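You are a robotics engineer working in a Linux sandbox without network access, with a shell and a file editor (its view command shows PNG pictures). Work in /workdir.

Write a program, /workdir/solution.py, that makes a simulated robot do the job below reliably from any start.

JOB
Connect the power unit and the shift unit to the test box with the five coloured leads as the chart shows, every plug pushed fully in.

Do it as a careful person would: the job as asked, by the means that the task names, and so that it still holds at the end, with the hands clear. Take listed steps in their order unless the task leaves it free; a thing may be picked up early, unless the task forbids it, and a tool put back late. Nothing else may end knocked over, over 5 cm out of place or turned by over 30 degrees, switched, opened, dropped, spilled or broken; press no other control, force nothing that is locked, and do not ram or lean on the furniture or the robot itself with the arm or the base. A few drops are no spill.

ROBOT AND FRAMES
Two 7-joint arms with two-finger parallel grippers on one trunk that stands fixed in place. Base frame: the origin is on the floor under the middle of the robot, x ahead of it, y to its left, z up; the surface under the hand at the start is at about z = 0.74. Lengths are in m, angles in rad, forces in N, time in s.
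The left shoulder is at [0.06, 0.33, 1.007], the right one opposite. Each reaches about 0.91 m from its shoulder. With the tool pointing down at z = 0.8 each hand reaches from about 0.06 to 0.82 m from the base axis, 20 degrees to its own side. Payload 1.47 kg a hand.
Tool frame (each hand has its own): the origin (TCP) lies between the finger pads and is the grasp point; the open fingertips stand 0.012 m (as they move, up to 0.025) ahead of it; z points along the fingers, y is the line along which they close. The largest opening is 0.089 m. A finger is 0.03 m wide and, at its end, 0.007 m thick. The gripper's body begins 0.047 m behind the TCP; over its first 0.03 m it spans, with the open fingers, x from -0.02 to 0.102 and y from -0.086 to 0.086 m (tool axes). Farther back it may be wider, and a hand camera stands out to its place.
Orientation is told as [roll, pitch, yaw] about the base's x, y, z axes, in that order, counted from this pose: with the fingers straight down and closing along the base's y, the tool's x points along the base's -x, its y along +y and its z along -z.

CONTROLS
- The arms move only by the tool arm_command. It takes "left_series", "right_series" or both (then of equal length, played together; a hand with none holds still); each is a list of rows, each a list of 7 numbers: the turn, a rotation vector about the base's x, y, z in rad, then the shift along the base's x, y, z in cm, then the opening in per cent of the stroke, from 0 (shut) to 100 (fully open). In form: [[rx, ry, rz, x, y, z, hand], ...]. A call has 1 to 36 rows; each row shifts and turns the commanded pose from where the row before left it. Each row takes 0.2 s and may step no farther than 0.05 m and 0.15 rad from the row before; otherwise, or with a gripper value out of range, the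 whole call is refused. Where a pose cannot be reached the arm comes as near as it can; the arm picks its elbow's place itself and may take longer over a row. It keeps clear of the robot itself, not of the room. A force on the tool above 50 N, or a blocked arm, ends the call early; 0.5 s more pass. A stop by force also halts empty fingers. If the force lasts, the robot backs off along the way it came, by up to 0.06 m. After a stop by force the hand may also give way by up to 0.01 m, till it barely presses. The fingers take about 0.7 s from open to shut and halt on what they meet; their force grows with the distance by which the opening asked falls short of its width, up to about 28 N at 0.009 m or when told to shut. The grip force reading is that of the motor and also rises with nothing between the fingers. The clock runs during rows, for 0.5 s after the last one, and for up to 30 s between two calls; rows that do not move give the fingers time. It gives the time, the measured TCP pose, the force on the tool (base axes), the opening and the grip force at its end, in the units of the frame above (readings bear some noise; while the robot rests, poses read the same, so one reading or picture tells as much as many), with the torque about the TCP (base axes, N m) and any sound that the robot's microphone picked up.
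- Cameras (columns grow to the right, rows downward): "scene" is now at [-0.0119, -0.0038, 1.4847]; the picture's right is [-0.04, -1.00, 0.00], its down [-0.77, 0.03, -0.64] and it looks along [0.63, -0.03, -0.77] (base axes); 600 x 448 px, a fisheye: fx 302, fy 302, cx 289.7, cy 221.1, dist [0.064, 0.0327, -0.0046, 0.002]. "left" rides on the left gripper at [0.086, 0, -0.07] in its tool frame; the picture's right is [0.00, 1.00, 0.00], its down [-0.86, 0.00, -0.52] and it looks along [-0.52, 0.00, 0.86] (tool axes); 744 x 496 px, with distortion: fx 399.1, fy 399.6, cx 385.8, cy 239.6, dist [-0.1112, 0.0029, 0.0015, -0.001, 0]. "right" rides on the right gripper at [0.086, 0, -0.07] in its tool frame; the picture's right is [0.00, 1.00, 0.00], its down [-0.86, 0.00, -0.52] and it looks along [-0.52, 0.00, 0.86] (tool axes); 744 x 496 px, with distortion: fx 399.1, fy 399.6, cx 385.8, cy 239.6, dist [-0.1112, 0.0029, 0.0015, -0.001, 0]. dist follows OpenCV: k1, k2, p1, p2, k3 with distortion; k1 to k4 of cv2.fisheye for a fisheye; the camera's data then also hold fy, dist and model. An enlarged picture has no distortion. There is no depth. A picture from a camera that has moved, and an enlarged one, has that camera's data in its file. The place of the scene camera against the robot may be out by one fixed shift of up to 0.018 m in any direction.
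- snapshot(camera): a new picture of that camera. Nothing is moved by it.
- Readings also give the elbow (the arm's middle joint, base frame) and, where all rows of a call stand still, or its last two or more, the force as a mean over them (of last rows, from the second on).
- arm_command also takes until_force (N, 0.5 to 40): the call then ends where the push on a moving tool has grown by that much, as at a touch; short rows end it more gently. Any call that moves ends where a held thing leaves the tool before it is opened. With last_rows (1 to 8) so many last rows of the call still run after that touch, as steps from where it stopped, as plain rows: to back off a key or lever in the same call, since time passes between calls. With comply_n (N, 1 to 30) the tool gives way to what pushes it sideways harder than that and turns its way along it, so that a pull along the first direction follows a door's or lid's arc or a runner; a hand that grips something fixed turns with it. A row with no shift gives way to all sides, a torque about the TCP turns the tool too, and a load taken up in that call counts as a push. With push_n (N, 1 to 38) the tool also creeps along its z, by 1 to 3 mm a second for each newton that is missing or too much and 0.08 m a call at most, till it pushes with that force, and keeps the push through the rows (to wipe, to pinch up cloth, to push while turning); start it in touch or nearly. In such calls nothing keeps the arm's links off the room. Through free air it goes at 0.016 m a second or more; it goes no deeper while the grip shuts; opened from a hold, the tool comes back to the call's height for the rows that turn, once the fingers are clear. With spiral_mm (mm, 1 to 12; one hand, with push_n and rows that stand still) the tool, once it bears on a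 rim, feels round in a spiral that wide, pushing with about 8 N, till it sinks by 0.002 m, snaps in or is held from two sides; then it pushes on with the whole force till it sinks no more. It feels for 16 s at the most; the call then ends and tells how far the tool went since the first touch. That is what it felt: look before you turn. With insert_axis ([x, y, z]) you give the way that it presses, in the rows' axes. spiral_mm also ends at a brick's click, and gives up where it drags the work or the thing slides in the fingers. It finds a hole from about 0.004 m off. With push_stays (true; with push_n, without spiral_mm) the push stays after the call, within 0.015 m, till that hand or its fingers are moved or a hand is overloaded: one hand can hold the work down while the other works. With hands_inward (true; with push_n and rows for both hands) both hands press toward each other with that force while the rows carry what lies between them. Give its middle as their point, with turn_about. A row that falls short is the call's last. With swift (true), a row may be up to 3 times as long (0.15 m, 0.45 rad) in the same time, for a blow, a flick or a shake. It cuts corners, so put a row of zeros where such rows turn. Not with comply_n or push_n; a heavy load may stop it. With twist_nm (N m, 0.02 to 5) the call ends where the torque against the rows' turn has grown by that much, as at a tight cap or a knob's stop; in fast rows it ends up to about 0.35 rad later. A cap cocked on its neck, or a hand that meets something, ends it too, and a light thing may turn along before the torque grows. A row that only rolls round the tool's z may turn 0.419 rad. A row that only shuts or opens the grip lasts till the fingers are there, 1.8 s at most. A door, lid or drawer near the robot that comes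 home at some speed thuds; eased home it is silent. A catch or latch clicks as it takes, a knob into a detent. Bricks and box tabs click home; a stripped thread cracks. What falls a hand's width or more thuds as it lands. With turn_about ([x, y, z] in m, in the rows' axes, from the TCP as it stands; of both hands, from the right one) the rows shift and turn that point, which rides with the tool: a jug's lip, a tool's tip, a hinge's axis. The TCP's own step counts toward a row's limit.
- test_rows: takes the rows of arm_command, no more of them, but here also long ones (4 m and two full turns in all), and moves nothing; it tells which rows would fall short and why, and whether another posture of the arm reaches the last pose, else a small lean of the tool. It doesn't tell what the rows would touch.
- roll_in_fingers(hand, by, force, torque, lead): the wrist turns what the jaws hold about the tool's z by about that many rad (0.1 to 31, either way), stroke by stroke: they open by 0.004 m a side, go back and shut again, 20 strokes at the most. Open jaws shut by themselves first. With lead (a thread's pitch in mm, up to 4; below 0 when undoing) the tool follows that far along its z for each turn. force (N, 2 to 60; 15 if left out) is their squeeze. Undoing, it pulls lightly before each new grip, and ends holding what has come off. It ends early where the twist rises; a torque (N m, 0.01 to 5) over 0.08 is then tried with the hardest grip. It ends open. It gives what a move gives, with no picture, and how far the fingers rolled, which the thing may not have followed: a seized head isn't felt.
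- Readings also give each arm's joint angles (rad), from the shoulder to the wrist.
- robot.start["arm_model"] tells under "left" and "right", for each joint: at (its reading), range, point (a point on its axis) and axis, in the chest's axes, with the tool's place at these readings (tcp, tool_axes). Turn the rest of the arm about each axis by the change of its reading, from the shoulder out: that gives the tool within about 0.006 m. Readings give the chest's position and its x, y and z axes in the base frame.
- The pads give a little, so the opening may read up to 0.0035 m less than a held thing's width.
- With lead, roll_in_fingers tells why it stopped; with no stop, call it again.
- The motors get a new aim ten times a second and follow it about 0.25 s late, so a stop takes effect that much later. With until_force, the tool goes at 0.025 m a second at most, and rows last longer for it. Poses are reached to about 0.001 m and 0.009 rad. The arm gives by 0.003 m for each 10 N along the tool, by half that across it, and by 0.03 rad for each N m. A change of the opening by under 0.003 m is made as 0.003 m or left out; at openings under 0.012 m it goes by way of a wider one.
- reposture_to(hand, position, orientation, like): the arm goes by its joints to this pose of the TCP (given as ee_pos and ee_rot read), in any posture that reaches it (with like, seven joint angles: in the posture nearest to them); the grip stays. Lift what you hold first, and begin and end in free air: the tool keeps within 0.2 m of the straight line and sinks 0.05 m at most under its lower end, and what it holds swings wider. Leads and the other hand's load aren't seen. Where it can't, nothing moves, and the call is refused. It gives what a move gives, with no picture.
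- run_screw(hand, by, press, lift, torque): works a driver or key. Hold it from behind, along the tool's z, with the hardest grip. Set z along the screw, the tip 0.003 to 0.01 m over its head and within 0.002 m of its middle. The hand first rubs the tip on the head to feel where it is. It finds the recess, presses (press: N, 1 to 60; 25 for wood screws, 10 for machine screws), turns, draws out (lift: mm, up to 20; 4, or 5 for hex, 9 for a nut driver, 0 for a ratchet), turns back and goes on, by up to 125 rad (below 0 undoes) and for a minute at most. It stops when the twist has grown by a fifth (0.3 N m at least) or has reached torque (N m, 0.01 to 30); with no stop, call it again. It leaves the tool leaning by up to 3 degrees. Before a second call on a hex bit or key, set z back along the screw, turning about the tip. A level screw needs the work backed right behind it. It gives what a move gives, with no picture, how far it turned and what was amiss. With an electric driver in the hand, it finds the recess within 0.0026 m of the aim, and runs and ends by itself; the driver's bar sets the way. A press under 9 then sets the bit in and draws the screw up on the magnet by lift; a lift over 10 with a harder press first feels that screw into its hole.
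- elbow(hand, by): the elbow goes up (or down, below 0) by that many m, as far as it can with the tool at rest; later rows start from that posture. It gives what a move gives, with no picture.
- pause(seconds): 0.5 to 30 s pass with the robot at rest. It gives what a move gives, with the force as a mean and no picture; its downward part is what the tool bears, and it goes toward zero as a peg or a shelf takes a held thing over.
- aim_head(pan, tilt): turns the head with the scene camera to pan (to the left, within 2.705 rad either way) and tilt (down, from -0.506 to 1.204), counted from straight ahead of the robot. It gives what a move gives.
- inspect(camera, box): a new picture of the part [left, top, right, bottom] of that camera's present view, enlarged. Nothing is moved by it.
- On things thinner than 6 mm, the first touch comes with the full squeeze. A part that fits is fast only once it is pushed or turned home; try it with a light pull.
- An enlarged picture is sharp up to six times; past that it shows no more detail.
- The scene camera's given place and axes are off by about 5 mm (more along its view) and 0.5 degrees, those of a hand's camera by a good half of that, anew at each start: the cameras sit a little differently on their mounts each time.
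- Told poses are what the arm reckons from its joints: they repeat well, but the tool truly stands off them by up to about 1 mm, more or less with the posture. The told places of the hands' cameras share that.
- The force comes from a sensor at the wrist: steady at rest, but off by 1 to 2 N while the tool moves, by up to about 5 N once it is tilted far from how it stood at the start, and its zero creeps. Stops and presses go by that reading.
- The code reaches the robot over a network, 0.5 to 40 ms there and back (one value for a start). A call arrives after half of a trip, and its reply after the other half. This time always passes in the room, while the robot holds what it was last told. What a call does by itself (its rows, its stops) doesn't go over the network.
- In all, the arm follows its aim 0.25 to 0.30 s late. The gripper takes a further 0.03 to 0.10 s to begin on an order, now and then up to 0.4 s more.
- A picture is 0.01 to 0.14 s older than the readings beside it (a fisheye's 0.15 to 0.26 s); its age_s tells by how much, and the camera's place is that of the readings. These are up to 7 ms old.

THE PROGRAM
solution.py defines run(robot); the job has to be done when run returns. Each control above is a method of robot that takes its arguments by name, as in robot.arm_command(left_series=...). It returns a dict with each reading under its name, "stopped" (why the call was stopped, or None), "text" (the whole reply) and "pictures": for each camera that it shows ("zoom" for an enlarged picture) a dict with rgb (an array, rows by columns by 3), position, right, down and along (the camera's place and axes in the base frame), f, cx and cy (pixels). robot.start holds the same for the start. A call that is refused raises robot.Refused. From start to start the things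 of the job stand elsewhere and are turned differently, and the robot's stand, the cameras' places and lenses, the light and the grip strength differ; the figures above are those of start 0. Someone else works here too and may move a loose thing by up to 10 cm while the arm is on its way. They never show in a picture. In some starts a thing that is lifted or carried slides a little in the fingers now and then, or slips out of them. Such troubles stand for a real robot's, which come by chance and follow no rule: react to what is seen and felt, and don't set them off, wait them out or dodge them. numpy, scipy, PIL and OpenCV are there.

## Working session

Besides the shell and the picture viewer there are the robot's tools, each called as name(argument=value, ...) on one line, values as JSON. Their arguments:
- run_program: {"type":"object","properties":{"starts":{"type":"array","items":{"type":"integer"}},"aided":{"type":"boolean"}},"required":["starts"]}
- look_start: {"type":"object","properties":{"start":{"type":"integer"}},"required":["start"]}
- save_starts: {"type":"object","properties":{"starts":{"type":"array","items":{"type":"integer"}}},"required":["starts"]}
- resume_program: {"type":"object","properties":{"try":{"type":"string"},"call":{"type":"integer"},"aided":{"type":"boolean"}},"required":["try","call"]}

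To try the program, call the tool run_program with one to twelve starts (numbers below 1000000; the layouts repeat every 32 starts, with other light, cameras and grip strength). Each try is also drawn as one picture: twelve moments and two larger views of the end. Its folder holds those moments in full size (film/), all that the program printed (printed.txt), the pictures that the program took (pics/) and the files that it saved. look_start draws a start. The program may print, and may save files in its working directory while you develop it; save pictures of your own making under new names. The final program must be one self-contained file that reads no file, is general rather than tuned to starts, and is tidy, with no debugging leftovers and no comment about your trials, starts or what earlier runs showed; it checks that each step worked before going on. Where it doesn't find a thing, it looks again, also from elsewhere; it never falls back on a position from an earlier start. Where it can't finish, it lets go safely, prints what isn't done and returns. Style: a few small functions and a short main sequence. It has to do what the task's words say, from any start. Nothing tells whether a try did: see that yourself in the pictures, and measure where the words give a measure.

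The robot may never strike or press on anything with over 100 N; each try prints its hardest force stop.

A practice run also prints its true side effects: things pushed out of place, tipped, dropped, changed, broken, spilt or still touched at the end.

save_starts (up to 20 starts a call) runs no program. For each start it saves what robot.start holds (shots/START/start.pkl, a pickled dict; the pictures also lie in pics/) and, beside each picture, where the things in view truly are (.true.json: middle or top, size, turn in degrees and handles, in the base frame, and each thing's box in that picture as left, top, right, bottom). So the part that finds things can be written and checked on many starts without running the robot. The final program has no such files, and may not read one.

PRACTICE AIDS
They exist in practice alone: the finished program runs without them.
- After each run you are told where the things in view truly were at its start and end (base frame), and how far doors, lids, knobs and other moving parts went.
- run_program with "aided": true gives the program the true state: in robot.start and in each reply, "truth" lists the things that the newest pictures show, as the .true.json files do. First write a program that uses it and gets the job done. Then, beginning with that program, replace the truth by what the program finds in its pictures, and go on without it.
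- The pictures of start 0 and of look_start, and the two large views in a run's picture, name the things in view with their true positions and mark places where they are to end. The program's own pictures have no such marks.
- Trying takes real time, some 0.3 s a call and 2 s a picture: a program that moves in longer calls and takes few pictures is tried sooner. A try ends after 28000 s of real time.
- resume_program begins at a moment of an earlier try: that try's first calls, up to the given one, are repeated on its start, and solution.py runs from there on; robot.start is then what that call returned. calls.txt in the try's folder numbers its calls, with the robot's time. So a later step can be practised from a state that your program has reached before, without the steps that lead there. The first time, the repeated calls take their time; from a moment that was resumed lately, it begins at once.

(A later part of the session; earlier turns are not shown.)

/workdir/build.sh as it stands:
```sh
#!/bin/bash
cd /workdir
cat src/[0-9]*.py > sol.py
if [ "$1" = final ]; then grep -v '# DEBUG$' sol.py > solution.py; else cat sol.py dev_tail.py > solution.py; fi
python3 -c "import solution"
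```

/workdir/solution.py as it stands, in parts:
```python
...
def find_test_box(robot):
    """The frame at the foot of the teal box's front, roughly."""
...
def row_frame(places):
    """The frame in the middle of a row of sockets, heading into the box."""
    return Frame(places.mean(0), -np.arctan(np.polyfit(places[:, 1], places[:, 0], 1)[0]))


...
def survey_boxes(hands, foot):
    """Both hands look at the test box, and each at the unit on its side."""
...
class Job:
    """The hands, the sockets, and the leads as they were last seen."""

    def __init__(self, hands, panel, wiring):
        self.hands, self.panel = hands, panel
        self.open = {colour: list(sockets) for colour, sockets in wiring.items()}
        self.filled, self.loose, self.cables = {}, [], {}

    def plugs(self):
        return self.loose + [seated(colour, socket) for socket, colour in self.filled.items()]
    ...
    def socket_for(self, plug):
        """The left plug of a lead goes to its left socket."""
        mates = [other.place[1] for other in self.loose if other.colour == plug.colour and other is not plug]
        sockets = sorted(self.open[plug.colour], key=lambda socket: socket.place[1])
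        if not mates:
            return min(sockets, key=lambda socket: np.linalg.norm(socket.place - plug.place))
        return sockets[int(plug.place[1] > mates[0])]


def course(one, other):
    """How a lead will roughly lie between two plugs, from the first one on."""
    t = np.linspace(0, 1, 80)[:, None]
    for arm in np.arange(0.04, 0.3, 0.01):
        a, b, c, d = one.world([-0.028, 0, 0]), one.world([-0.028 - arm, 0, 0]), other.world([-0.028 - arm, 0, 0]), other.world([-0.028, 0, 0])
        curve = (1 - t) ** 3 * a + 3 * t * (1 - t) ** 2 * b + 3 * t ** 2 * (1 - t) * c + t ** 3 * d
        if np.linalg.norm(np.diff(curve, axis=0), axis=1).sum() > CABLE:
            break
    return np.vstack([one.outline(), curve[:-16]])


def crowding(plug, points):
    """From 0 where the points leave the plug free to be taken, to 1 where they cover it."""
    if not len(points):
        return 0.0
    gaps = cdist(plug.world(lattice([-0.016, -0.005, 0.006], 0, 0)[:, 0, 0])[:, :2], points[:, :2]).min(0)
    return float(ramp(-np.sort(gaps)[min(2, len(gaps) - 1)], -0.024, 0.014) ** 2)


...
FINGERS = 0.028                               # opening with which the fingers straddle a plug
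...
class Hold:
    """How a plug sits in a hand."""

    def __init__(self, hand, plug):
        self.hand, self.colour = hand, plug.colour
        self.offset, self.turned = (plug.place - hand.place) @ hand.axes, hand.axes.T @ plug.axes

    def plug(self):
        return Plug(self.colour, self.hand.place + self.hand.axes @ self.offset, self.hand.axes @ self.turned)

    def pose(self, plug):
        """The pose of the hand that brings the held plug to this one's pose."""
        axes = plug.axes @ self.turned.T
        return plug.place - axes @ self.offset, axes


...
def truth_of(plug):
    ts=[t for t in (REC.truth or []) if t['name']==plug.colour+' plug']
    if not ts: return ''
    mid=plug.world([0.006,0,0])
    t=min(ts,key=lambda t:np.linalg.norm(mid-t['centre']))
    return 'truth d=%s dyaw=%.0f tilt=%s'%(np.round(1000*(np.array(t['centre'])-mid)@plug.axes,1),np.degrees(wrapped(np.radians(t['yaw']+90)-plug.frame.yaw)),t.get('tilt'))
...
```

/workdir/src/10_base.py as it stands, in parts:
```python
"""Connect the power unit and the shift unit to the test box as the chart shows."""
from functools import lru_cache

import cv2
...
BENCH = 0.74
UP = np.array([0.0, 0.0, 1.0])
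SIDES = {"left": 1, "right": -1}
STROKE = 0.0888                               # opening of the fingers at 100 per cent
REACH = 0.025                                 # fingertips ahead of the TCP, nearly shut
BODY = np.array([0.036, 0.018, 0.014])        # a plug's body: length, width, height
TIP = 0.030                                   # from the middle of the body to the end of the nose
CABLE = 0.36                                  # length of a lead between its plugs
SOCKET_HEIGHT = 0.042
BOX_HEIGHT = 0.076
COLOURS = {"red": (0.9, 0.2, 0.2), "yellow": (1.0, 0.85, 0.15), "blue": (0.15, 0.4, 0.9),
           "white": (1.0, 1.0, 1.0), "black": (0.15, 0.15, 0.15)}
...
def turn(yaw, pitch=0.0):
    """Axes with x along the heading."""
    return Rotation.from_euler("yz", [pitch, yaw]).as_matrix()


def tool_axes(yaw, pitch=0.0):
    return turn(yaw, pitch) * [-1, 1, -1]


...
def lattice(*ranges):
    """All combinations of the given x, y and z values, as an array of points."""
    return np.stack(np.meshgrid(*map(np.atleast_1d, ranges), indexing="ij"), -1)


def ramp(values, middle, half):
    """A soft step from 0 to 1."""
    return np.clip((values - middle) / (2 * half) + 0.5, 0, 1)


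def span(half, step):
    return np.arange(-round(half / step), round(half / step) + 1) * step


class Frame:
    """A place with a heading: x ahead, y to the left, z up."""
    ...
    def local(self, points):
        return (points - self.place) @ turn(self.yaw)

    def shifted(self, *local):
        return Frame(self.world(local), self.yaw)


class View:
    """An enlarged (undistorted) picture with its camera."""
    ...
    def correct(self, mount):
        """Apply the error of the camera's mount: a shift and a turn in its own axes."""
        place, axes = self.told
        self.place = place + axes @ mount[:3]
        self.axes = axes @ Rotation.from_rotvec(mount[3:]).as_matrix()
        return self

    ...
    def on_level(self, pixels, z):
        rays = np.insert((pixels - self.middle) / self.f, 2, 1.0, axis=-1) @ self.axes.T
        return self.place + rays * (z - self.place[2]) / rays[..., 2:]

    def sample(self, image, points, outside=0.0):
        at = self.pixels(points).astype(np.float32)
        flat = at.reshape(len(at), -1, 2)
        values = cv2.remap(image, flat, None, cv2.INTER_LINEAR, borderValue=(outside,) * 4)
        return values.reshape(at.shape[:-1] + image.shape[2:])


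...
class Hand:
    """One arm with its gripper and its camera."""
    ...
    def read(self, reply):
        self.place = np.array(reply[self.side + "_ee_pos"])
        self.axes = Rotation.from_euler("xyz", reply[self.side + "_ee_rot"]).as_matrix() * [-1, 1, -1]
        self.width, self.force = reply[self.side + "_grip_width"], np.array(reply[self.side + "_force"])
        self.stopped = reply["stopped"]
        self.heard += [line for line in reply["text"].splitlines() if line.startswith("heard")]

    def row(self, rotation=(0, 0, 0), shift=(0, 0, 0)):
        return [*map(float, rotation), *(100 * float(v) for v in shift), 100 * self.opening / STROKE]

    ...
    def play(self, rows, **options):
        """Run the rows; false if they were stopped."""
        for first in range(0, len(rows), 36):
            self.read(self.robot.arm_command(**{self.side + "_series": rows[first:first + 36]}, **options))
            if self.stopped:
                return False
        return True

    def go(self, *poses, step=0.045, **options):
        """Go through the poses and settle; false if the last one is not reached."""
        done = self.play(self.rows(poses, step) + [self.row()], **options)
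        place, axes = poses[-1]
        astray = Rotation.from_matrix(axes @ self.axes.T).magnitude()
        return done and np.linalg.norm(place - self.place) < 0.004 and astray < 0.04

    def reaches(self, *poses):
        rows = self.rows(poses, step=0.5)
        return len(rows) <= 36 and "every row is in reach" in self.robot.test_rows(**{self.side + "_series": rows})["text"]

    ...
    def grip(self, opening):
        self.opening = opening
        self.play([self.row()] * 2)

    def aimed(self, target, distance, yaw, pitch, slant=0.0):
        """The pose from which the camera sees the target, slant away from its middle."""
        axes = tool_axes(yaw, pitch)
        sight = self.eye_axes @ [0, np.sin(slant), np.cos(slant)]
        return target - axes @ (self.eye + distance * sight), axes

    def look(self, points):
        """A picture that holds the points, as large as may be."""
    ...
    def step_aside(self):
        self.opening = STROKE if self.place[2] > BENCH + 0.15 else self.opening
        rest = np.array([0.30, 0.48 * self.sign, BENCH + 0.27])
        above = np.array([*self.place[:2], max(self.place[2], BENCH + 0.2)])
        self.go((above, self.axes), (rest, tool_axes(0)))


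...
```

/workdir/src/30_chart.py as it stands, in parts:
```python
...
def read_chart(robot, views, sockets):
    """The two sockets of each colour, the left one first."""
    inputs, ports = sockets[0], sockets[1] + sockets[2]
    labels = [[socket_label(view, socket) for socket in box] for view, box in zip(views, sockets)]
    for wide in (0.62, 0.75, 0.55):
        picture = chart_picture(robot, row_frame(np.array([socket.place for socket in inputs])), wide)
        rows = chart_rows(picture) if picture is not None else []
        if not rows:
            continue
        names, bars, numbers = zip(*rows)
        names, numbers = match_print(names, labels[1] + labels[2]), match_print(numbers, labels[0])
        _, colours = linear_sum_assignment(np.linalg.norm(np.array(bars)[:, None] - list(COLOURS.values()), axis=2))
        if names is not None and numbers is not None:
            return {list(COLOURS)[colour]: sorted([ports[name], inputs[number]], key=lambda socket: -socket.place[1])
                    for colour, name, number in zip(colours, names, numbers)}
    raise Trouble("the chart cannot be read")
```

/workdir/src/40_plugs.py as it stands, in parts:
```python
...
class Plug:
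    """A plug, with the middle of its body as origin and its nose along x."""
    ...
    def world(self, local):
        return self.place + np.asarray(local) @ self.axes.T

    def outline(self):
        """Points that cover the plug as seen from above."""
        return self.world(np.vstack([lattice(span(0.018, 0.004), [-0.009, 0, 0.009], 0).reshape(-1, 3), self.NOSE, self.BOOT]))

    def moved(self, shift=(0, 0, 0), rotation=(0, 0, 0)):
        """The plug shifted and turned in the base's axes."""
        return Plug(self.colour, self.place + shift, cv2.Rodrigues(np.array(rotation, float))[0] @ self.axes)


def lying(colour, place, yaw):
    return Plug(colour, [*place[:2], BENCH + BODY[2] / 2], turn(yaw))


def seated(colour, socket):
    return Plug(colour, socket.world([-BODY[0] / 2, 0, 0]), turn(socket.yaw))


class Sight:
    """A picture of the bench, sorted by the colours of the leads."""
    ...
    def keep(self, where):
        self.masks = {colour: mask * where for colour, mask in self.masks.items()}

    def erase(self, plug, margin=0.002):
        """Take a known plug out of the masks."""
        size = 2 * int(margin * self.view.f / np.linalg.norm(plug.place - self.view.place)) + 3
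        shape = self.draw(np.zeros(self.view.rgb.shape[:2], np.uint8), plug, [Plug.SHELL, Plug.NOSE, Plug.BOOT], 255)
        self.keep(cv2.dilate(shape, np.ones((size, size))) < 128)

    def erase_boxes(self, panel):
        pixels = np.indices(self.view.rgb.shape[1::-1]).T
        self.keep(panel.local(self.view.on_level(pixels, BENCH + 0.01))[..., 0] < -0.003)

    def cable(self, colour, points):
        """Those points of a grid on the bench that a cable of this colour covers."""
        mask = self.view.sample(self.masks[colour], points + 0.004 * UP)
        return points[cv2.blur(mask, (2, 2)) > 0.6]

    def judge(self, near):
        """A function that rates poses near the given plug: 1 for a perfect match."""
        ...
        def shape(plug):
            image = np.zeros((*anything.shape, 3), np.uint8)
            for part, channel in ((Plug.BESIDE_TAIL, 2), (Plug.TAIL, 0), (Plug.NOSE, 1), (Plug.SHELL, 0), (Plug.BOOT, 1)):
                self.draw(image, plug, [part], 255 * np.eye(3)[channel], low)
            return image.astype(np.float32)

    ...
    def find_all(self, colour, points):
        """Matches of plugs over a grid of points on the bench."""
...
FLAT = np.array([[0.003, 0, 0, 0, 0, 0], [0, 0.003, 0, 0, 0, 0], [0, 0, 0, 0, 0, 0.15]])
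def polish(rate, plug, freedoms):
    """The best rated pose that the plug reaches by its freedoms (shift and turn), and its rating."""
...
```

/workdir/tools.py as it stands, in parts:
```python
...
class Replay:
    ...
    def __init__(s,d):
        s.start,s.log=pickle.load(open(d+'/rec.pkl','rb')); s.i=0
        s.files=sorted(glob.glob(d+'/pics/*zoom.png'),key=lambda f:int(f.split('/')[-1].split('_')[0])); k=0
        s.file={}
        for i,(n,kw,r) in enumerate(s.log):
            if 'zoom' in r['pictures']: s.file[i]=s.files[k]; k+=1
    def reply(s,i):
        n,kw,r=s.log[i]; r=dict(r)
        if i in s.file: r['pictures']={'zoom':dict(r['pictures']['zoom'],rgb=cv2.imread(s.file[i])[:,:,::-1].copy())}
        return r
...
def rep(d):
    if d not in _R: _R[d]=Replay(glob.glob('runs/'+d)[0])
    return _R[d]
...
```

```bash
cd /workdir && python3 - <<'EOF'
s=open('src/40_plugs.py').read()
s=s.replace('''        """Points that cover the plug as seen from above."""
        return self.world(np.vstack([lattice(span(0.018, 0.004), [-0.009, 0, 0.009], 0).reshape(-1, 3), self.NOSE, self.BOOT]))
''','''        """Points that cover the plug as seen from above; in a socket, also the stiff start of its cable."""
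        top = lattice(span(0.018, 0.003), [-0.009, 0, 0.009], 0.007).reshape(-1, 3)
        stiff = lattice(np.arange(-0.06, -0.028, 0.004), 0, 0).reshape(-1, 3)
        return self.world(np.vstack([top, self.NOSE, self.BOOT] + [stiff] * int(self.place[2] > BENCH + 0.03)))
''')
s=s.replace('''    def erase_boxes(self, panel):
        pixels = np.indices(self.view.rgb.shape[1::-1]).T
        self.keep(panel.local(self.view.on_level(pixels, BENCH + 0.01))[..., 0] < -0.003)
''','''    def erase_beyond(self, edge):
        """Take out of the masks what is seen beyond the y axis of this frame."""
        pixels = np.indices(self.view.rgb.shape[1::-1]).T
        self.keep(edge.local(self.view.on_level(pixels, edge.place[2]))[..., 0] < 0)
''')
s=s.replace('''        """Those points of a grid on the bench that a cable of this colour covers."""
        mask = self.view.sample(self.masks[colour], points + 0.004 * UP)
        return points[cv2.blur(mask, (2, 2)) > 0.6]
''','''        """Those points of a grid that a cable of this colour covers."""
        return points[cv2.blur(self.view.sample(self.masks[colour], points), (2, 2)) > 0.6]

    def tail(self, plug):
        """Frames along the cable behind a plug, 5 mm apart and heading for it."""
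        frames, bends = [plug.frame.shifted(-0.028, 0, -0.004)], span(0.45, 0.15)
        for _ in range(12):
            onward = [Frame(frames[-1].place, frames[-1].yaw + bend) for bend in bends]
            ways = np.array([frame.world(lattice(-np.arange(0.002, 0.014, 0.002), [-0.001, 0.001], 0)).reshape(-1, 3) for frame in onward])
            seen = self.view.sample(self.masks[plug.colour], ways).mean(1) - 0.2 * abs(bends)
            if seen.max() < 0.25:
                break
            frames.append(onward[seen.argmax()].shifted(-0.005, 0, 0))
        return frames
''')
s+='''

def sits_straight(view, plug):
    """Whether the cross edges of a held plug show where they should, rather than turned or shifted."""
    logs = np.log(cv2.blur(cv2.GaussianBlur(view.rgb, (0, 0), 2), (9, 1)) + 8)
    slope = np.sqrt(np.minimum(abs(cv2.Sobel(logs, cv2.CV_32F, 0, 1)).max(2), 0.27))
    sides, middle = [-0.0075, -0.0068, 0.0068, 0.0075], [-0.003, -0.001, 0.001, 0.003]
    edges = np.vstack([lattice(*edge).reshape(-1, 3) for edge in (
        (TIP, middle, 0.0036), (0.0177, sides + middle, 0.0067), (-0.0177, middle, 0.0067), (-0.0177, sides, -0.0067))])
    across, pitches, shifts = plug.axes[:, 1], span(0.45, 0.02), span(0.008, 0.0003)
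    upward = np.cross(plug.place - view.place, across) / np.linalg.norm(plug.place - view.place)
    poses = np.array([plug.moved(rotation=pitch * across).world(edges) for pitch in pitches])
    fits = view.sample(slope, poses[:, None] + shifts[:, None, None] * upward).mean(2)
    print('   fit', round(-np.degrees(pitches[fits.max(1).argmax()])), round(fits[abs(pitches) < 0.07][:, abs(shifts) < 0.003].max() / fits.max(), 2), truth_of(plug))  # DEBUG
    return fits[abs(pitches) < 0.07][:, abs(shifts) < 0.003].max() > 0.93 * fits.max()
'''
open('src/40_plugs.py','w').write(s)
s=open('src/10_base.py').read()
s=s.replace('''from functools import lru_cache
''','''from collections import Counter, namedtuple
from functools import lru_cache
''')
s=s.replace('''BOX_HEIGHT = 0.076
''','''FINGERS = 0.026                               # opening with which the fingers straddle a plug
CARRY = BENCH + 0.10                          # height of the TCP that clears the plugs in their sockets
HOVER = BENCH + 0.16
''')
open('src/10_base.py','w').write(s)
EOF
cat > src/50_plan.py <<'EOF'

# ---------------------------------------------------------------- what lies where

class Job:
    """The hands, the sockets, and the leads as they were last seen."""

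    def __init__(self, hands, panel, wiring):
        self.hands, self.panel, self.wiring = hands, panel, wiring
        self.filled, self.proud, self.loose, self.cables = set(), {}, [], {}
        self.setbacks, self.misses = Counter(), []

    def open_sockets(self, colour):
        return [socket for socket, its in self.wiring.items() if its == colour and socket not in self.filled]

    def plugs(self):
        return self.loose + [seated(self.wiring[socket], socket) for socket in self.filled]

    def socket_for(self, plug):
        """The left plug of a lead goes to its left socket."""
        mates = [other for other in self.loose if other.colour == plug.colour and other is not plug]
        sockets = sorted(self.open_sockets(plug.colour), key=lambda socket: socket.place[1])
        if mates:
            return sockets[int(plug.place[1] > mates[0].place[1])]
        return min(sockets, key=lambda socket: np.linalg.norm(socket.place - plug.place))

    def cable(self, sight, colour, grid):
        """Points of a lead's cable over a grid on the bench; it hangs higher near its sockets."""
        ends = [socket.place for socket in self.filled if self.wiring[socket] == colour]
        away = np.min([np.linalg.norm(grid - end, axis=-1) for end in ends], axis=0, initial=1) if ends else 1
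        heights = np.interp(away, [0.07, 0.16], [SOCKET_HEIGHT, 0.022 if len(ends) == 2 else 0.004])
        return sight.cable(colour, grid + np.multiply.outer(heights, UP))

    def on_bench(self, view, grid):
        sight = Sight(view, grid[::3, ::3])
        sight.erase_beyond(self.panel.shifted(-0.003, 0, 0.01))
        for socket in self.filled:
            sight.erase(seated(self.wiring[socket], socket))
        return sight

    def check_sockets(self, hand):
        """See which sockets on this hand's side hold their plug, and which plugs stand proud."""
        sockets = [socket for socket in self.wiring if (self.panel.local(socket.place)[1] + 0.02) * hand.sign > 0]
        near = np.array([socket.world(lattice([-0.07, 0.01], [-0.03, 0.03], 0)) for socket in sockets])
        sight = Sight(hand.look(near), self.panel.world(lattice(np.arange(-0.1, 0, 0.005), span(0.4, 0.005), 0)[:, :, 0]))
        sight.erase_beyond(self.panel.shifted(0, 0, SOCKET_HEIGHT + BODY[2] / 2))
        for socket in sockets:
            home = seated(self.wiring[socket], socket)
            plug, rating = polish(sight.judge(home), home, FLAT)
            gap, aside, _ = -home.frame.local(plug.place)
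            if socket in self.filled: print('   check', plug.colour, round(1000 * gap, 1), round(1000 * aside, 1), round(rating, 2), truth_of(home))  # DEBUG
            self.proud.pop(socket, None)
            if rating < (0.1 if socket in self.filled else 0.45) or gap > 0.013 or abs(aside) > 0.009:
                self.filled.discard(socket)
            else:
                self.filled.add(socket)
                if gap > 0.002:
                    self.proud[socket] = plug

    def find_loose(self, sights):
        matches = [match for sight, grid in sights for colour in COLOURS if self.open_sockets(colour)
                   for match in sight.find_all(colour, grid)]
        self.loose = []
        for plug, rating in sorted(matches, key=lambda match: -match[1]):
            mates = [other for other in self.loose if other.colour == plug.colour]
            apart = all(np.linalg.norm(other.place - plug.place) > 0.014 for other in mates)
            if rating > 0.25 and apart and len(mates) < len(self.open_sockets(plug.colour)):
                self.loose.append(plug)
                print('   loose', plug.colour, self.panel.local(plug.place)[:2], round(np.degrees(plug.frame.yaw)), round(rating, 2), truth_of(plug))  # DEBUG
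                for sight, _ in sights:
                    sight.erase(plug)

    def survey(self, back=0.0, out=0.0):
        """Look at sockets, plugs and cables, with each hand above its half of the bench."""
        sights = []
        for hand in self.hands:
            hand.opening = STROKE
            hand.go(hand.aimed(self.panel.world([-0.01 - back, (0.16 + out) * hand.sign, 0]), 0.34, self.panel.yaw, 0.3))
        for hand in self.hands if not (back or out) else ():
            self.check_sockets(hand)
        for hand in self.hands:
            grid = self.panel.world(lattice(np.arange(-0.30, -0.012, 0.002), hand.sign * np.arange(-0.02, 0.56, 0.002), 0)[:, :, 0])
            sights.append((self.on_bench(hand.look(grid[::5, ::5]), grid), grid))
        self.find_loose(sights)
        self.cables = {colour: np.vstack([self.cable(sight, colour, grid) for sight, grid in sights]) for colour in COLOURS}

    def lost(self):
        return len(self.wiring) - len(self.filled) - len(self.loose)


# ---------------------------------------------------------------- what comes next

def finger_reach(points, opening=FINGERS):
    """How far the fingers stand out from their middle, at the height of each point."""
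    return opening / 2 + np.interp(points[:, 2] - BENCH, [0.015, 0.02, 0.038, 0.044], [0.009, 0.014, 0.014, 0.018])


def crowding(plug, points):
    """From 0 where the points leave the plug free to be taken, to 1 where they cover it."""
    if len(points) < 3:
        return 0.0
    spine = plug.world(lattice([-0.014, -0.005, 0.004], 0, 0)[:, 0, 0])
    gaps = cdist(spine[:, :2], points[:, :2]).min(0) - finger_reach(points)
    return float(ramp(-np.sort(gaps)[2], -0.003, 0.016) ** 2)


def course(one, other):
    """How a lead will roughly lie between two plugs, from the first one on."""
    t = np.linspace(0, 1, 80)[:, None]
    weights = [1, 3, 3, 1] * t ** np.arange(4) * (1 - t) ** np.arange(3, -1, -1)
    for arm in np.arange(0.04, 0.3, 0.01):
        ends = [[-0.028, 0, 0], [-0.028 - arm, 0, 0]]
        curve = weights @ np.vstack([one.world(ends), other.world(ends[::-1])])
        if np.linalg.norm(np.diff(curve, axis=0), axis=1).sum() > CABLE:
            break
    return np.vstack([one.outline(), curve[:-16] - 0.06 * (t * (1 - t))[:-16] * UP])


def next_plug(job):
    """The first plug of the order in which the leads will be least in the way."""
    loose, plugs = job.loose, job.plugs()
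    homes = {plug: seated(plug.colour, job.socket_for(plug)) for plug in loose}

    @lru_cache(None)
    def hindrance(plug, colour, moved):
        lead = [homes[end] if end in moved else end for end in plugs if end.colour == colour and end is not plug]
        parts = [np.zeros((0, 3))] + [end.outline() for end in lead]
        if colour == plug.colour and lead and lead[0] in loose:
            return crowding(plug, parts[1]) + np.linalg.norm(homes[plug].place - plug.place)
        if colour == plug.colour:
            parts += [course(end, plug) for end in lead]
        elif moved and len(lead) == 2:
            parts += [course(*lead), course(*lead[::-1])]
        else:
            parts.append(job.cables[colour])
        return crowding(plug, np.vstack(parts))

    @lru_cache(None)
    def effort(moved):
        options = []
        for k, plug in enumerate(loose):
            if plug not in moved:
                cost = sum(hindrance(plug, colour, frozenset(end for end in moved if end.colour == colour)) for colour in COLOURS)
                cost += 0.02 * sum(count == 1 for count in Counter(end.colour for end in moved).values())
                options.append((cost + effort(moved | {plug})[0] + (0 if moved else 0.2 * job.setbacks[plug.colour]), k))
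        return min(options, default=(0.0, None))

    print('   effort', effort(frozenset()))  # DEBUG
    return loose[effort(frozenset())[1]]


def gripper_clears(job, grasp):
    return job.panel.local(grasp.world([[0.02, 0.058, 0], [0.02, -0.058, 0]]))[:, 0].max() < -0.002


def surroundings(job, sight, plug, tail, grid):
    """Points of the other plugs, and of all cables but the plug's own tail."""
    others = [other for other in job.plugs() if other.colour != plug.colour or np.linalg.norm(other.place - plug.place) > 0.012]
    cables = [job.cable(sight, colour, grid) for colour in COLOURS if colour not in (plug.colour, "black")]
    sight.erase(plug, 0.001)
    own = sight.cable(plug.colour, grid + 0.004 * UP)
    for points in [own] + [job.cable(sight, "black", grid)] * (plug.colour != "black"):
        cables.append(points[cdist(points[:, :2], [frame.place[:2] for frame in tail]).min(1) > 0.006])
    return np.vstack([np.zeros((0, 3))] + [other.outline() for other in others]), np.vstack(cables)


Grasp = namedtuple("Grasp", "frame opening height on_body snared fit_to_insert")


def plan_grasp(job, plug, tail, solid, cables):
    """The best grasp along the plug or its tail, or None."""
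    def under_fingers(points, frame, opening):
        along, aside, _ = abs(frame.local(points)).T
        hit = (along < 0.0165) & (aside < finger_reach(points, opening))
        return aside[hit], points[hit, 2] > BENCH + 0.009

    spots = [(plug.frame.shifted(along, aside, 0), FINGERS, -0.02 < along <= 0, 800 * abs(along + 0.005) + 4000 * abs(aside))
             for along in np.arange(-0.025, 0.02, 0.004) for aside in (0, -0.002, 0.002)]
    spots += [(frame, 0.016, False, 15 + 2 * k) for k, frame in enumerate(tail[2:])]
    options = []
    for frame, opening, fit, cost in spots:
        if not gripper_clears(job, frame) or len(under_fingers(solid, frame, opening)[0]):
            continue
        aside, raised = under_fingers(cables, frame, opening)
        on_body = opening == FINGERS
        caught = (aside < np.where(raised | (not on_body), opening / 2 + 0.003, 0.008)).sum()
        snared, height = caught > 3, (0.002 if len(aside) < 4 else 0.0055) if on_body else 0.0003
        cost += 60 * (snared or not fit) + caught + (0.1 + 0.3 * raised).sum()
        cost += 40 * sum(np.linalg.norm(frame.place[:2] - miss[:2]) < 0.005 for miss in job.misses)
        options.append((cost, Grasp(frame, opening, height, on_body, snared, fit and not snared)))
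    cost, grasp = min(options, key=lambda option: option[0], default=(0, None))
    print('   grasp', grasp and (round(cost), *(1000 * plug.frame.local(grasp.frame.place)[:2]).round().tolist(), grasp.height, 'ok' if grasp.fit_to_insert else 'MOVE snared' if grasp.snared else 'MOVE'), len(tail))  # DEBUG
    return grasp


def free_spot(job, plug, grasp, yaw, dragged):
    """A place nearby where the plug can be taken more easily."""
    solid = np.vstack([np.zeros((0, 3))] + [other.outline() for other in job.plugs() if np.linalg.norm(other.place - plug.place) > 0.012])
    cables = np.vstack([points for colour, points in job.cables.items() if colour != plug.colour])
    mates = [other.place for other in job.plugs() if other.colour == plug.colour]
    options = []
    for shift in lattice(span(0.1, 0.0125), span(0.1, 0.0125), 0).reshape(-1, 3):
        spot, way = lying(plug.colour, plug.place + shift, yaw), np.linalg.norm(shift)
        depth = -job.panel.local(spot.place)[0]
        if not 0.06 < depth < 0.22 or cdist([spot.place], mates).max() > 0.3:
            continue
        cost = crowding(spot, solid) + crowding(spot, cables) + 2 * way + 4 * max(depth - 0.14, 0)
        if dragged:
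            path = grasp.frame.place[:2] + np.outer(np.linspace(0.2, 1, 9), shift[:2])
            cost += 3 * (cdist(path, solid[:, :2]).min(0) < finger_reach(solid) - 0.004).any() + 2 * (way < 0.025)
            cost += 0.003 * (cdist(path, cables[:, :2]).min(0) < 0.015).sum()
            cost += 3 * (not grasp.on_body and shift @ turn(grasp.frame.yaw)[:, 0] > -0.4 * way)
        options.append((cost, spot))
    return min(options, key=lambda option: option[0], default=(0, plug))[1]
EOF
cat > src/60_hands.py <<'EOF'

# ---------------------------------------------------------------- handling a plug

class Hold:
    """How a plug sits in a hand."""

    def __init__(self, hand, plug):
        self.hand, self.colour, self.width = hand, plug.colour, hand.width
        self.offset, self.turned = (plug.place - hand.place) @ hand.axes, hand.axes.T @ plug.axes

    def plug(self):
        return Plug(self.colour, self.hand.place + self.hand.axes @ self.offset, self.hand.axes @ self.turned)

    def pose(self, plug):
        """The pose of the hand that gives the held plug this one's pose."""
        axes = plug.axes @ self.turned.T
        return plug.place - axes @ self.offset, axes

    def kept(self):
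        return abs(self.hand.width - self.width) < 0.002

    def straight(self):
        plug = self.plug()
        return self.kept() and sits_straight(self.hand.look(plug.world(lattice([-0.045, 0.045], [-0.025, 0.025], [-0.015, 0.015]))), plug)


def raised(pose, height):
    return np.array([*pose[0][:2], height]), pose[1]


def choose_hand(job, plug, socket):
    """A hand that reaches the plug, and whether it takes it back to front; the other hand makes way."""
    lean = plug.place[1] + socket.place[1] + 0.2 * plug.frame.yaw
    hands = sorted(job.hands, key=lambda hand: -hand.sign * lean)
    for flip in (0, np.pi):
        for hand, other in (hands, hands[::-1]):
            other.step_aside()
            pose = plug.place + 0.02 * UP, tool_axes(plug.frame.yaw + flip)
            if hand.reaches(raised(pose, HOVER), pose):
                return hand, flip
    return None, 0


def close_look(job, hand, plug, flip):
    """Look at the plug from above and plan the grasp; gives the plug as seen and the grasp, or None."""
    hand.opening = FINGERS
    hand.go(raised((plug.place, tool_axes(plug.frame.yaw + flip)), HOVER))
    grid = plug.frame.world(lattice(np.arange(-0.11, 0.06, 0.0015), span(0.07, 0.0015), -BODY[2] / 2)[:, :, 0])
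    sight = job.on_bench(hand.look(grid[::4, ::4]), grid)
    found, rating = polish(sight.judge(plug), plug, FLAT)
    print('   close', (1000 * plug.frame.local(found.place)[:2]).round(1), round(np.degrees(found.frame.yaw - plug.frame.yaw), 1), round(rating, 2), truth_of(found))  # DEBUG
    if rating < 0.25 or np.linalg.norm(found.place - plug.place) > 0.008:
        return plug, None
    tail = sight.tail(found)
    return found, plan_grasp(job, found, tail, *surroundings(job, sight, found, tail, grid))


def take(hand, grasp, flip=0):
    """Lower the fingers and shut them; false if they land on something."""
    hand.opening = grasp.opening
    pose = grasp.frame.place, tool_axes(grasp.frame.yaw + flip)
    hand.go(raised(pose, BENCH + REACH + 0.06))
    hand.go(raised(pose, BENCH + REACH + grasp.height), until_force=3.5)
    print('   down', round(hand.place[2] - BENCH - REACH, 4), hand.stopped)  # DEBUG
    if hand.place[2] > BENCH + REACH + grasp.height + 0.005:
        return False
    hand.grip(0)
    print('   width', hand.width)  # DEBUG
    return hand.width > 0.002


def let_go(hand):
    """Open the fingers a little and draw them back."""
    hand.grip(max(hand.width + 0.008, 0.016) if hand.opening == 0 else hand.opening)
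    clear = hand.place - 0.04 * hand.axes[:, 2]
    upright = tool_axes(np.arctan2(-hand.axes[1, 0], -hand.axes[0, 0]))
    hand.go((clear, hand.axes), raised((clear, upright), HOVER), step=0.025)


def carry(hold, plug, height=CARRY):
    """Bring the held plug over the others to this pose; false if it snags or is lost."""
    hand, pose = hold.hand, hold.pose(plug)
    arrived = hand.go(raised((hand.place, hand.axes), height), raised(pose, height), pose, until_force=5)
    if not arrived: print('   carry', hand.stopped, hand.place, pose[0], hand.width)  # DEBUG
    return arrived and hold.kept()


def put_down(hold, spot, height=CARRY):
    """Lay the plug down at the spot, or short of it if something holds it back."""
    hand = hold.hand
    print('   park', spot.place[:2], round(np.degrees(spot.frame.yaw)), round(height - BENCH, 3))  # DEBUG
    if hold.kept() and not carry(hold, spot, height) and hold.kept() and hand.place[2] > hold.pose(spot)[0][2] + 0.015:
        hand.go(raised((hand.place, hand.axes), hold.pose(spot)[0][2]), until_force=3.5)


def roll_over(hold, spot):
    """Tip a plug that lies on its edge far enough for it to fall flat."""
    hand = hold.hand
    print('   roll')  # DEBUG
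    if carry(hold, spot.moved(0.02 * UP)):
        tipped = spot.moved(0.02 * UP, -0.85 * hand.sign * spot.axes[:, 0])
        hand.go(hold.pose(tipped), until_force=5)
        hand.shift(-0.025 * UP, until_force=3)
        hand.shift(0.003 * UP)


def push_home(hold, home):
    """Feel for the hole and push; true once the plug is in at full depth."""
    hand = hold.hand
    hand.heard = []
    for force in (22, 28, 32):
        hand.play([hand.row()] * 2, push_n=force, spiral_mm=4, insert_axis=home.axes[:, 0].tolist(),
                  turn_about=(hold.plug().world([TIP, 0, 0]) - hand.place).tolist())
        gap, snapped = -home.frame.local(hold.plug().place)[0], any("snap" in sound for sound in hand.heard)
        print('   pushed', force, (1000 * home.frame.local(hold.plug().place)).round(1), hand.heard, hand.width, hand.stopped)  # DEBUG
        if snapped or gap > 0.008 or not hold.kept():
            break
    return snapped


def insert(hold, socket):
    """Carry the plug to the socket and push it in; else it ends clear of the socket, still held."""
    hand, home = hold.hand, seated(hold.colour, socket)
    ahead = home.axes[:, 0]
    hand.go(raised((hand.place - 0.008 * ahead, hand.axes), CARRY), until_force=5)
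    if not (hold.straight() and carry(hold, home.moved(-0.024 * ahead)) and hold.straight()):
        return False
    hand.go(hold.pose(home.moved(-0.014 * ahead)), until_force=5)
    if push_home(hold, home):
        return True
    hand.shift(-0.025 * ahead, step=0.005)
    return False


def advance(job, plug):
    """Plug it in if it can be taken well, else bring it to lie better; true if it is in."""
    socket = job.socket_for(plug)
    hand, flip = choose_hand(job, plug, socket)
    print('PLUG', plug.colour, hand and hand.side, job.panel.local(plug.place)[:2], round(np.degrees(plug.frame.yaw)), '->', round(job.panel.local(socket.place)[1], 3), REC.n, 'FLIP' if flip else '')  # DEBUG
    plug, grasp = close_look(job, hand, plug, flip) if hand else (plug, None)
    if grasp is None:
        return False
    done = False
    if take(hand, grasp, flip):
        aside = plug.frame.local(hand.place)[1] if grasp.on_body else 0
        hold = Hold(hand, plug.moved(aside * plug.axes[:, 1]))
        yaw = plug.frame.yaw - np.clip(plug.frame.yaw, -0.9, 0.9) * (abs(plug.frame.yaw) > 0.6)
        if grasp.snared or not grasp.on_body:
            put_down(hold, free_spot(job, plug, grasp, plug.frame.yaw, True), hand.place[2] + 0.002)
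        elif abs(hand.width - BODY[2]) < 0.0015:
            roll_over(hold, free_spot(job, plug, grasp, yaw, False))
        elif abs(hand.width - BODY[1]) < 0.0015:
            done = grasp.fit_to_insert and not flip and insert(hold, socket)
            if not done:
                put_down(hold, free_spot(job, plug, grasp, yaw, False))
    let_go(hand)
    if done:
        job.filled.add(socket)
    else:
        job.misses.append(grasp.frame.place)
    return done


def reseat(job, socket):
    """Take a plug that stands proud of its socket and push it home."""
    plug, home = job.proud[socket], seated(job.wiring[socket], socket)
    hand, _ = choose_hand(job, home, socket)
    print('PLUG reseat', plug.colour, REC.n)  # DEBUG
    plug = home.moved(home.frame.local(plug.place)[0] * home.axes[:, 0])
    grasp = Grasp(plug.frame.shifted(-0.006, 0, 0), 0.032, SOCKET_HEIGHT - 0.005, True, False, True)
    hand.go(raised((plug.place, tool_axes(socket.yaw)), HOVER))
    if take(hand, grasp):
        hold = Hold(hand, plug)
        if not push_home(hold, home):
            hand.shift(-0.03 * home.axes[:, 0], step=0.005)
            if not insert(hold, socket):
                put_down(hold, free_spot(job, lying(plug.colour, socket.world([-0.08, 0, 0]), 0), grasp, socket.yaw, False))
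    let_go(hand)
EOF
cat > src/90_main.py <<'EOF'

# ---------------------------------------------------------------- the job

def prepare(robot):
    """Find the sockets and read the chart."""
    hands = [Hand(robot, side) for side in SIDES]
    for hand in hands:
        hand.step_aside()
    boxes, places = survey_boxes(hands, find_test_box(robot))
    panel = Frame([*places[0].mean(0)[:2], BENCH], row_frame(np.concatenate(places)).yaw)
    sockets = [[Frame(place, panel.yaw) for place in box] for box in places]
    return Job(hands, panel, read_chart(robot, [box[0][1] for box in boxes], sockets))


def wire_up(job):
    """Look, deal with one plug, and look again, until all are seen to be home."""
    for _ in range(30):
        job.survey()
        for back, out in ((0.08, 0.0), (0.04, 0.15), (0.02, -0.04)):
            if job.lost() and not job.loose:
                job.survey(back, out)
        if job.proud:
            reseat(job, next(iter(job.proud)))
        elif job.loose:
            plug = next_plug(job)
            if not advance(job, plug):
                job.setbacks[plug.colour] += 1
        else:
            return


def run(robot):
    job = prepare(robot)
    wire_up(job)
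    print('! filled', len(job.filled), 'setbacks', dict(job.setbacks))
    for hand in job.hands:
        hand.step_aside()
EOF
python3 - <<'EOF'
s=open('src/30_chart.py').read()
s=s.replace('"""The two sockets of each colour, the left one first."""','"""The colour of the lead that belongs in each socket."""')
s=s.replace('''            return {list(COLOURS)[colour]: sorted([ports[name], inputs[number]], key=lambda socket: -socket.place[1])
                    for colour, name, number in zip(colours, names, numbers)}''','''            return {socket: list(COLOURS)[colour] for colour, name, number in zip(colours, names, numbers)
                    for socket in (ports[name], inputs[number])}''')
open('src/30_chart.py','w').write(s)
EOF
./build.sh; cat > t8.py <<'EOF'
# offline: survey + planning on recorded pictures
import sys,time,re
from tools import *
import solution as S
from solution import *
np.set_printoptions(precision=3,suppress=True,linewidth=200)
class T: truth=None; n=0
S.REC=T
def setup(d):
    r=rep(d); r.i=0; return r,prepare(r)
def feed(job,r,n):
    ks=sorted(r.file)
    a,b=[(a,b) for a,b in zip(ks,ks[1:]) if b==a+1 and r.log[a][1]['camera']=='left' and r.log[b][1]['camera']=='right' and b<n][-1]
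    T.truth=(r.log[a][2].get('truth') or [])+(r.log[b][2].get('truth') or [])
    for h,i in zip(job.hands,(a,b)):
        h.go=lambda *a,**k:True
        h.look=lambda p,i=i,h=h:View(r.reply(i)['pictures']['zoom']).correct(h.mount)
    job.survey()
def closeup(job,r,n,plug):
    i=min(k for k in r.file if k>=n); h=job.hands[r.log[i][1]['camera']=='right']
    h.look=lambda p:View(r.reply(i)['pictures']['zoom']).correct(h.mount)
    return close_look(job,h,plug,0)
if __name__=='__main__':
  for d,n,col in (('014_start13',224,'white'),('014_start13',231,'black'),('014_start19',232,'white'),('014_start19',239,'blue'),('014_start3',240,'black'),('014_start5',184,'red')):
    r,job=setup(d); t=time.time()
    import io,contextlib
    with contextlib.redirect_stdout(io.StringIO()): feed(job,r,n)
    print(d,len(job.filled),len(job.loose),len(job.proud)); next_plug(job)
    p=min([p for p in job.loose if p.colour==col],key=lambda p:p.place[1])
    p,g=closeup(job,r,n,p)
    if g: print('   spot',1000*(free_spot(job,p,g,p.frame.yaw,g.snared or not g.on_body).place-p.place),time.time()-t)
EOF
python3 t8.py
```

```text
014_start13 8 2 0
   effort (1.4419677480766446, 1)
   close [1.4 0.6] -0.1 0.84 truth d=[-0.5  0.   0. ] dyaw=-1 tilt=90
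   grasp (12, -5.0, 2.0, 0.0055, 'ok') 10
   spot [-12.5  25.    0. ] 0.49341654777526855
014_start13 8 2 0
   effort (1.43920407371352, 0)
   close [ 1.4 -0.3] -0.3 0.78 truth d=[-0.1  0.2  0. ] dyaw=-1 tilt=89
   grasp (118, -9.0, -0.0, 0.0055, 'MOVE snared') 13
   spot [-25.   62.5   0. ] 0.5486559867858887
014_start19 7 2 0
   effort (2.156011728850319, 1)
   close [-0.4  0.4] 1.4 0.82 truth d=[-0.5 -0.2  1. ] dyaw=-0 tilt=83
   grasp (141, -78.0, -2.0, 0.0003, 'MOVE snared') 13
   spot [ -37.5 -100.     0. ] 0.647216796875
014_start19 8 2 0
   effort (2.0810244656863945, 1)
   close [ 1.5 -0.2] 0.4 0.79 truth d=[0.6 0.8 0. ] dyaw=0 tilt=90
   grasp (10, -17.0, 0.0, 0.002, 'ok') 13
   spot [-25. -25.   0.] 0.6024665832519531
014_start3 8 2 0
   effort (1.8783020618586093, 1)
   close [-0.   1.1] 0.3 0.88 truth d=[ 0.1 -1.   0. ] dyaw=1 tilt=90
   grasp (133, -88.0, -1.0, 0.0003, 'MOVE snared') 13
   spot [-50.  -37.5   0. ] 0.6024219989776611
014_start5 6 4 0
   effort (np.float64(1.2310319080984387), 3)
   close [-2.1  0.7] -0.1 0.59 truth d=[-0.1  0.1  0. ] dyaw=-1 tilt=90
   grasp (132, -5.0, -0.0, 0.0055, 'MOVE snared') 7
   spot [ 12.5 -37.5   0. ] 0.5905413627624512
```

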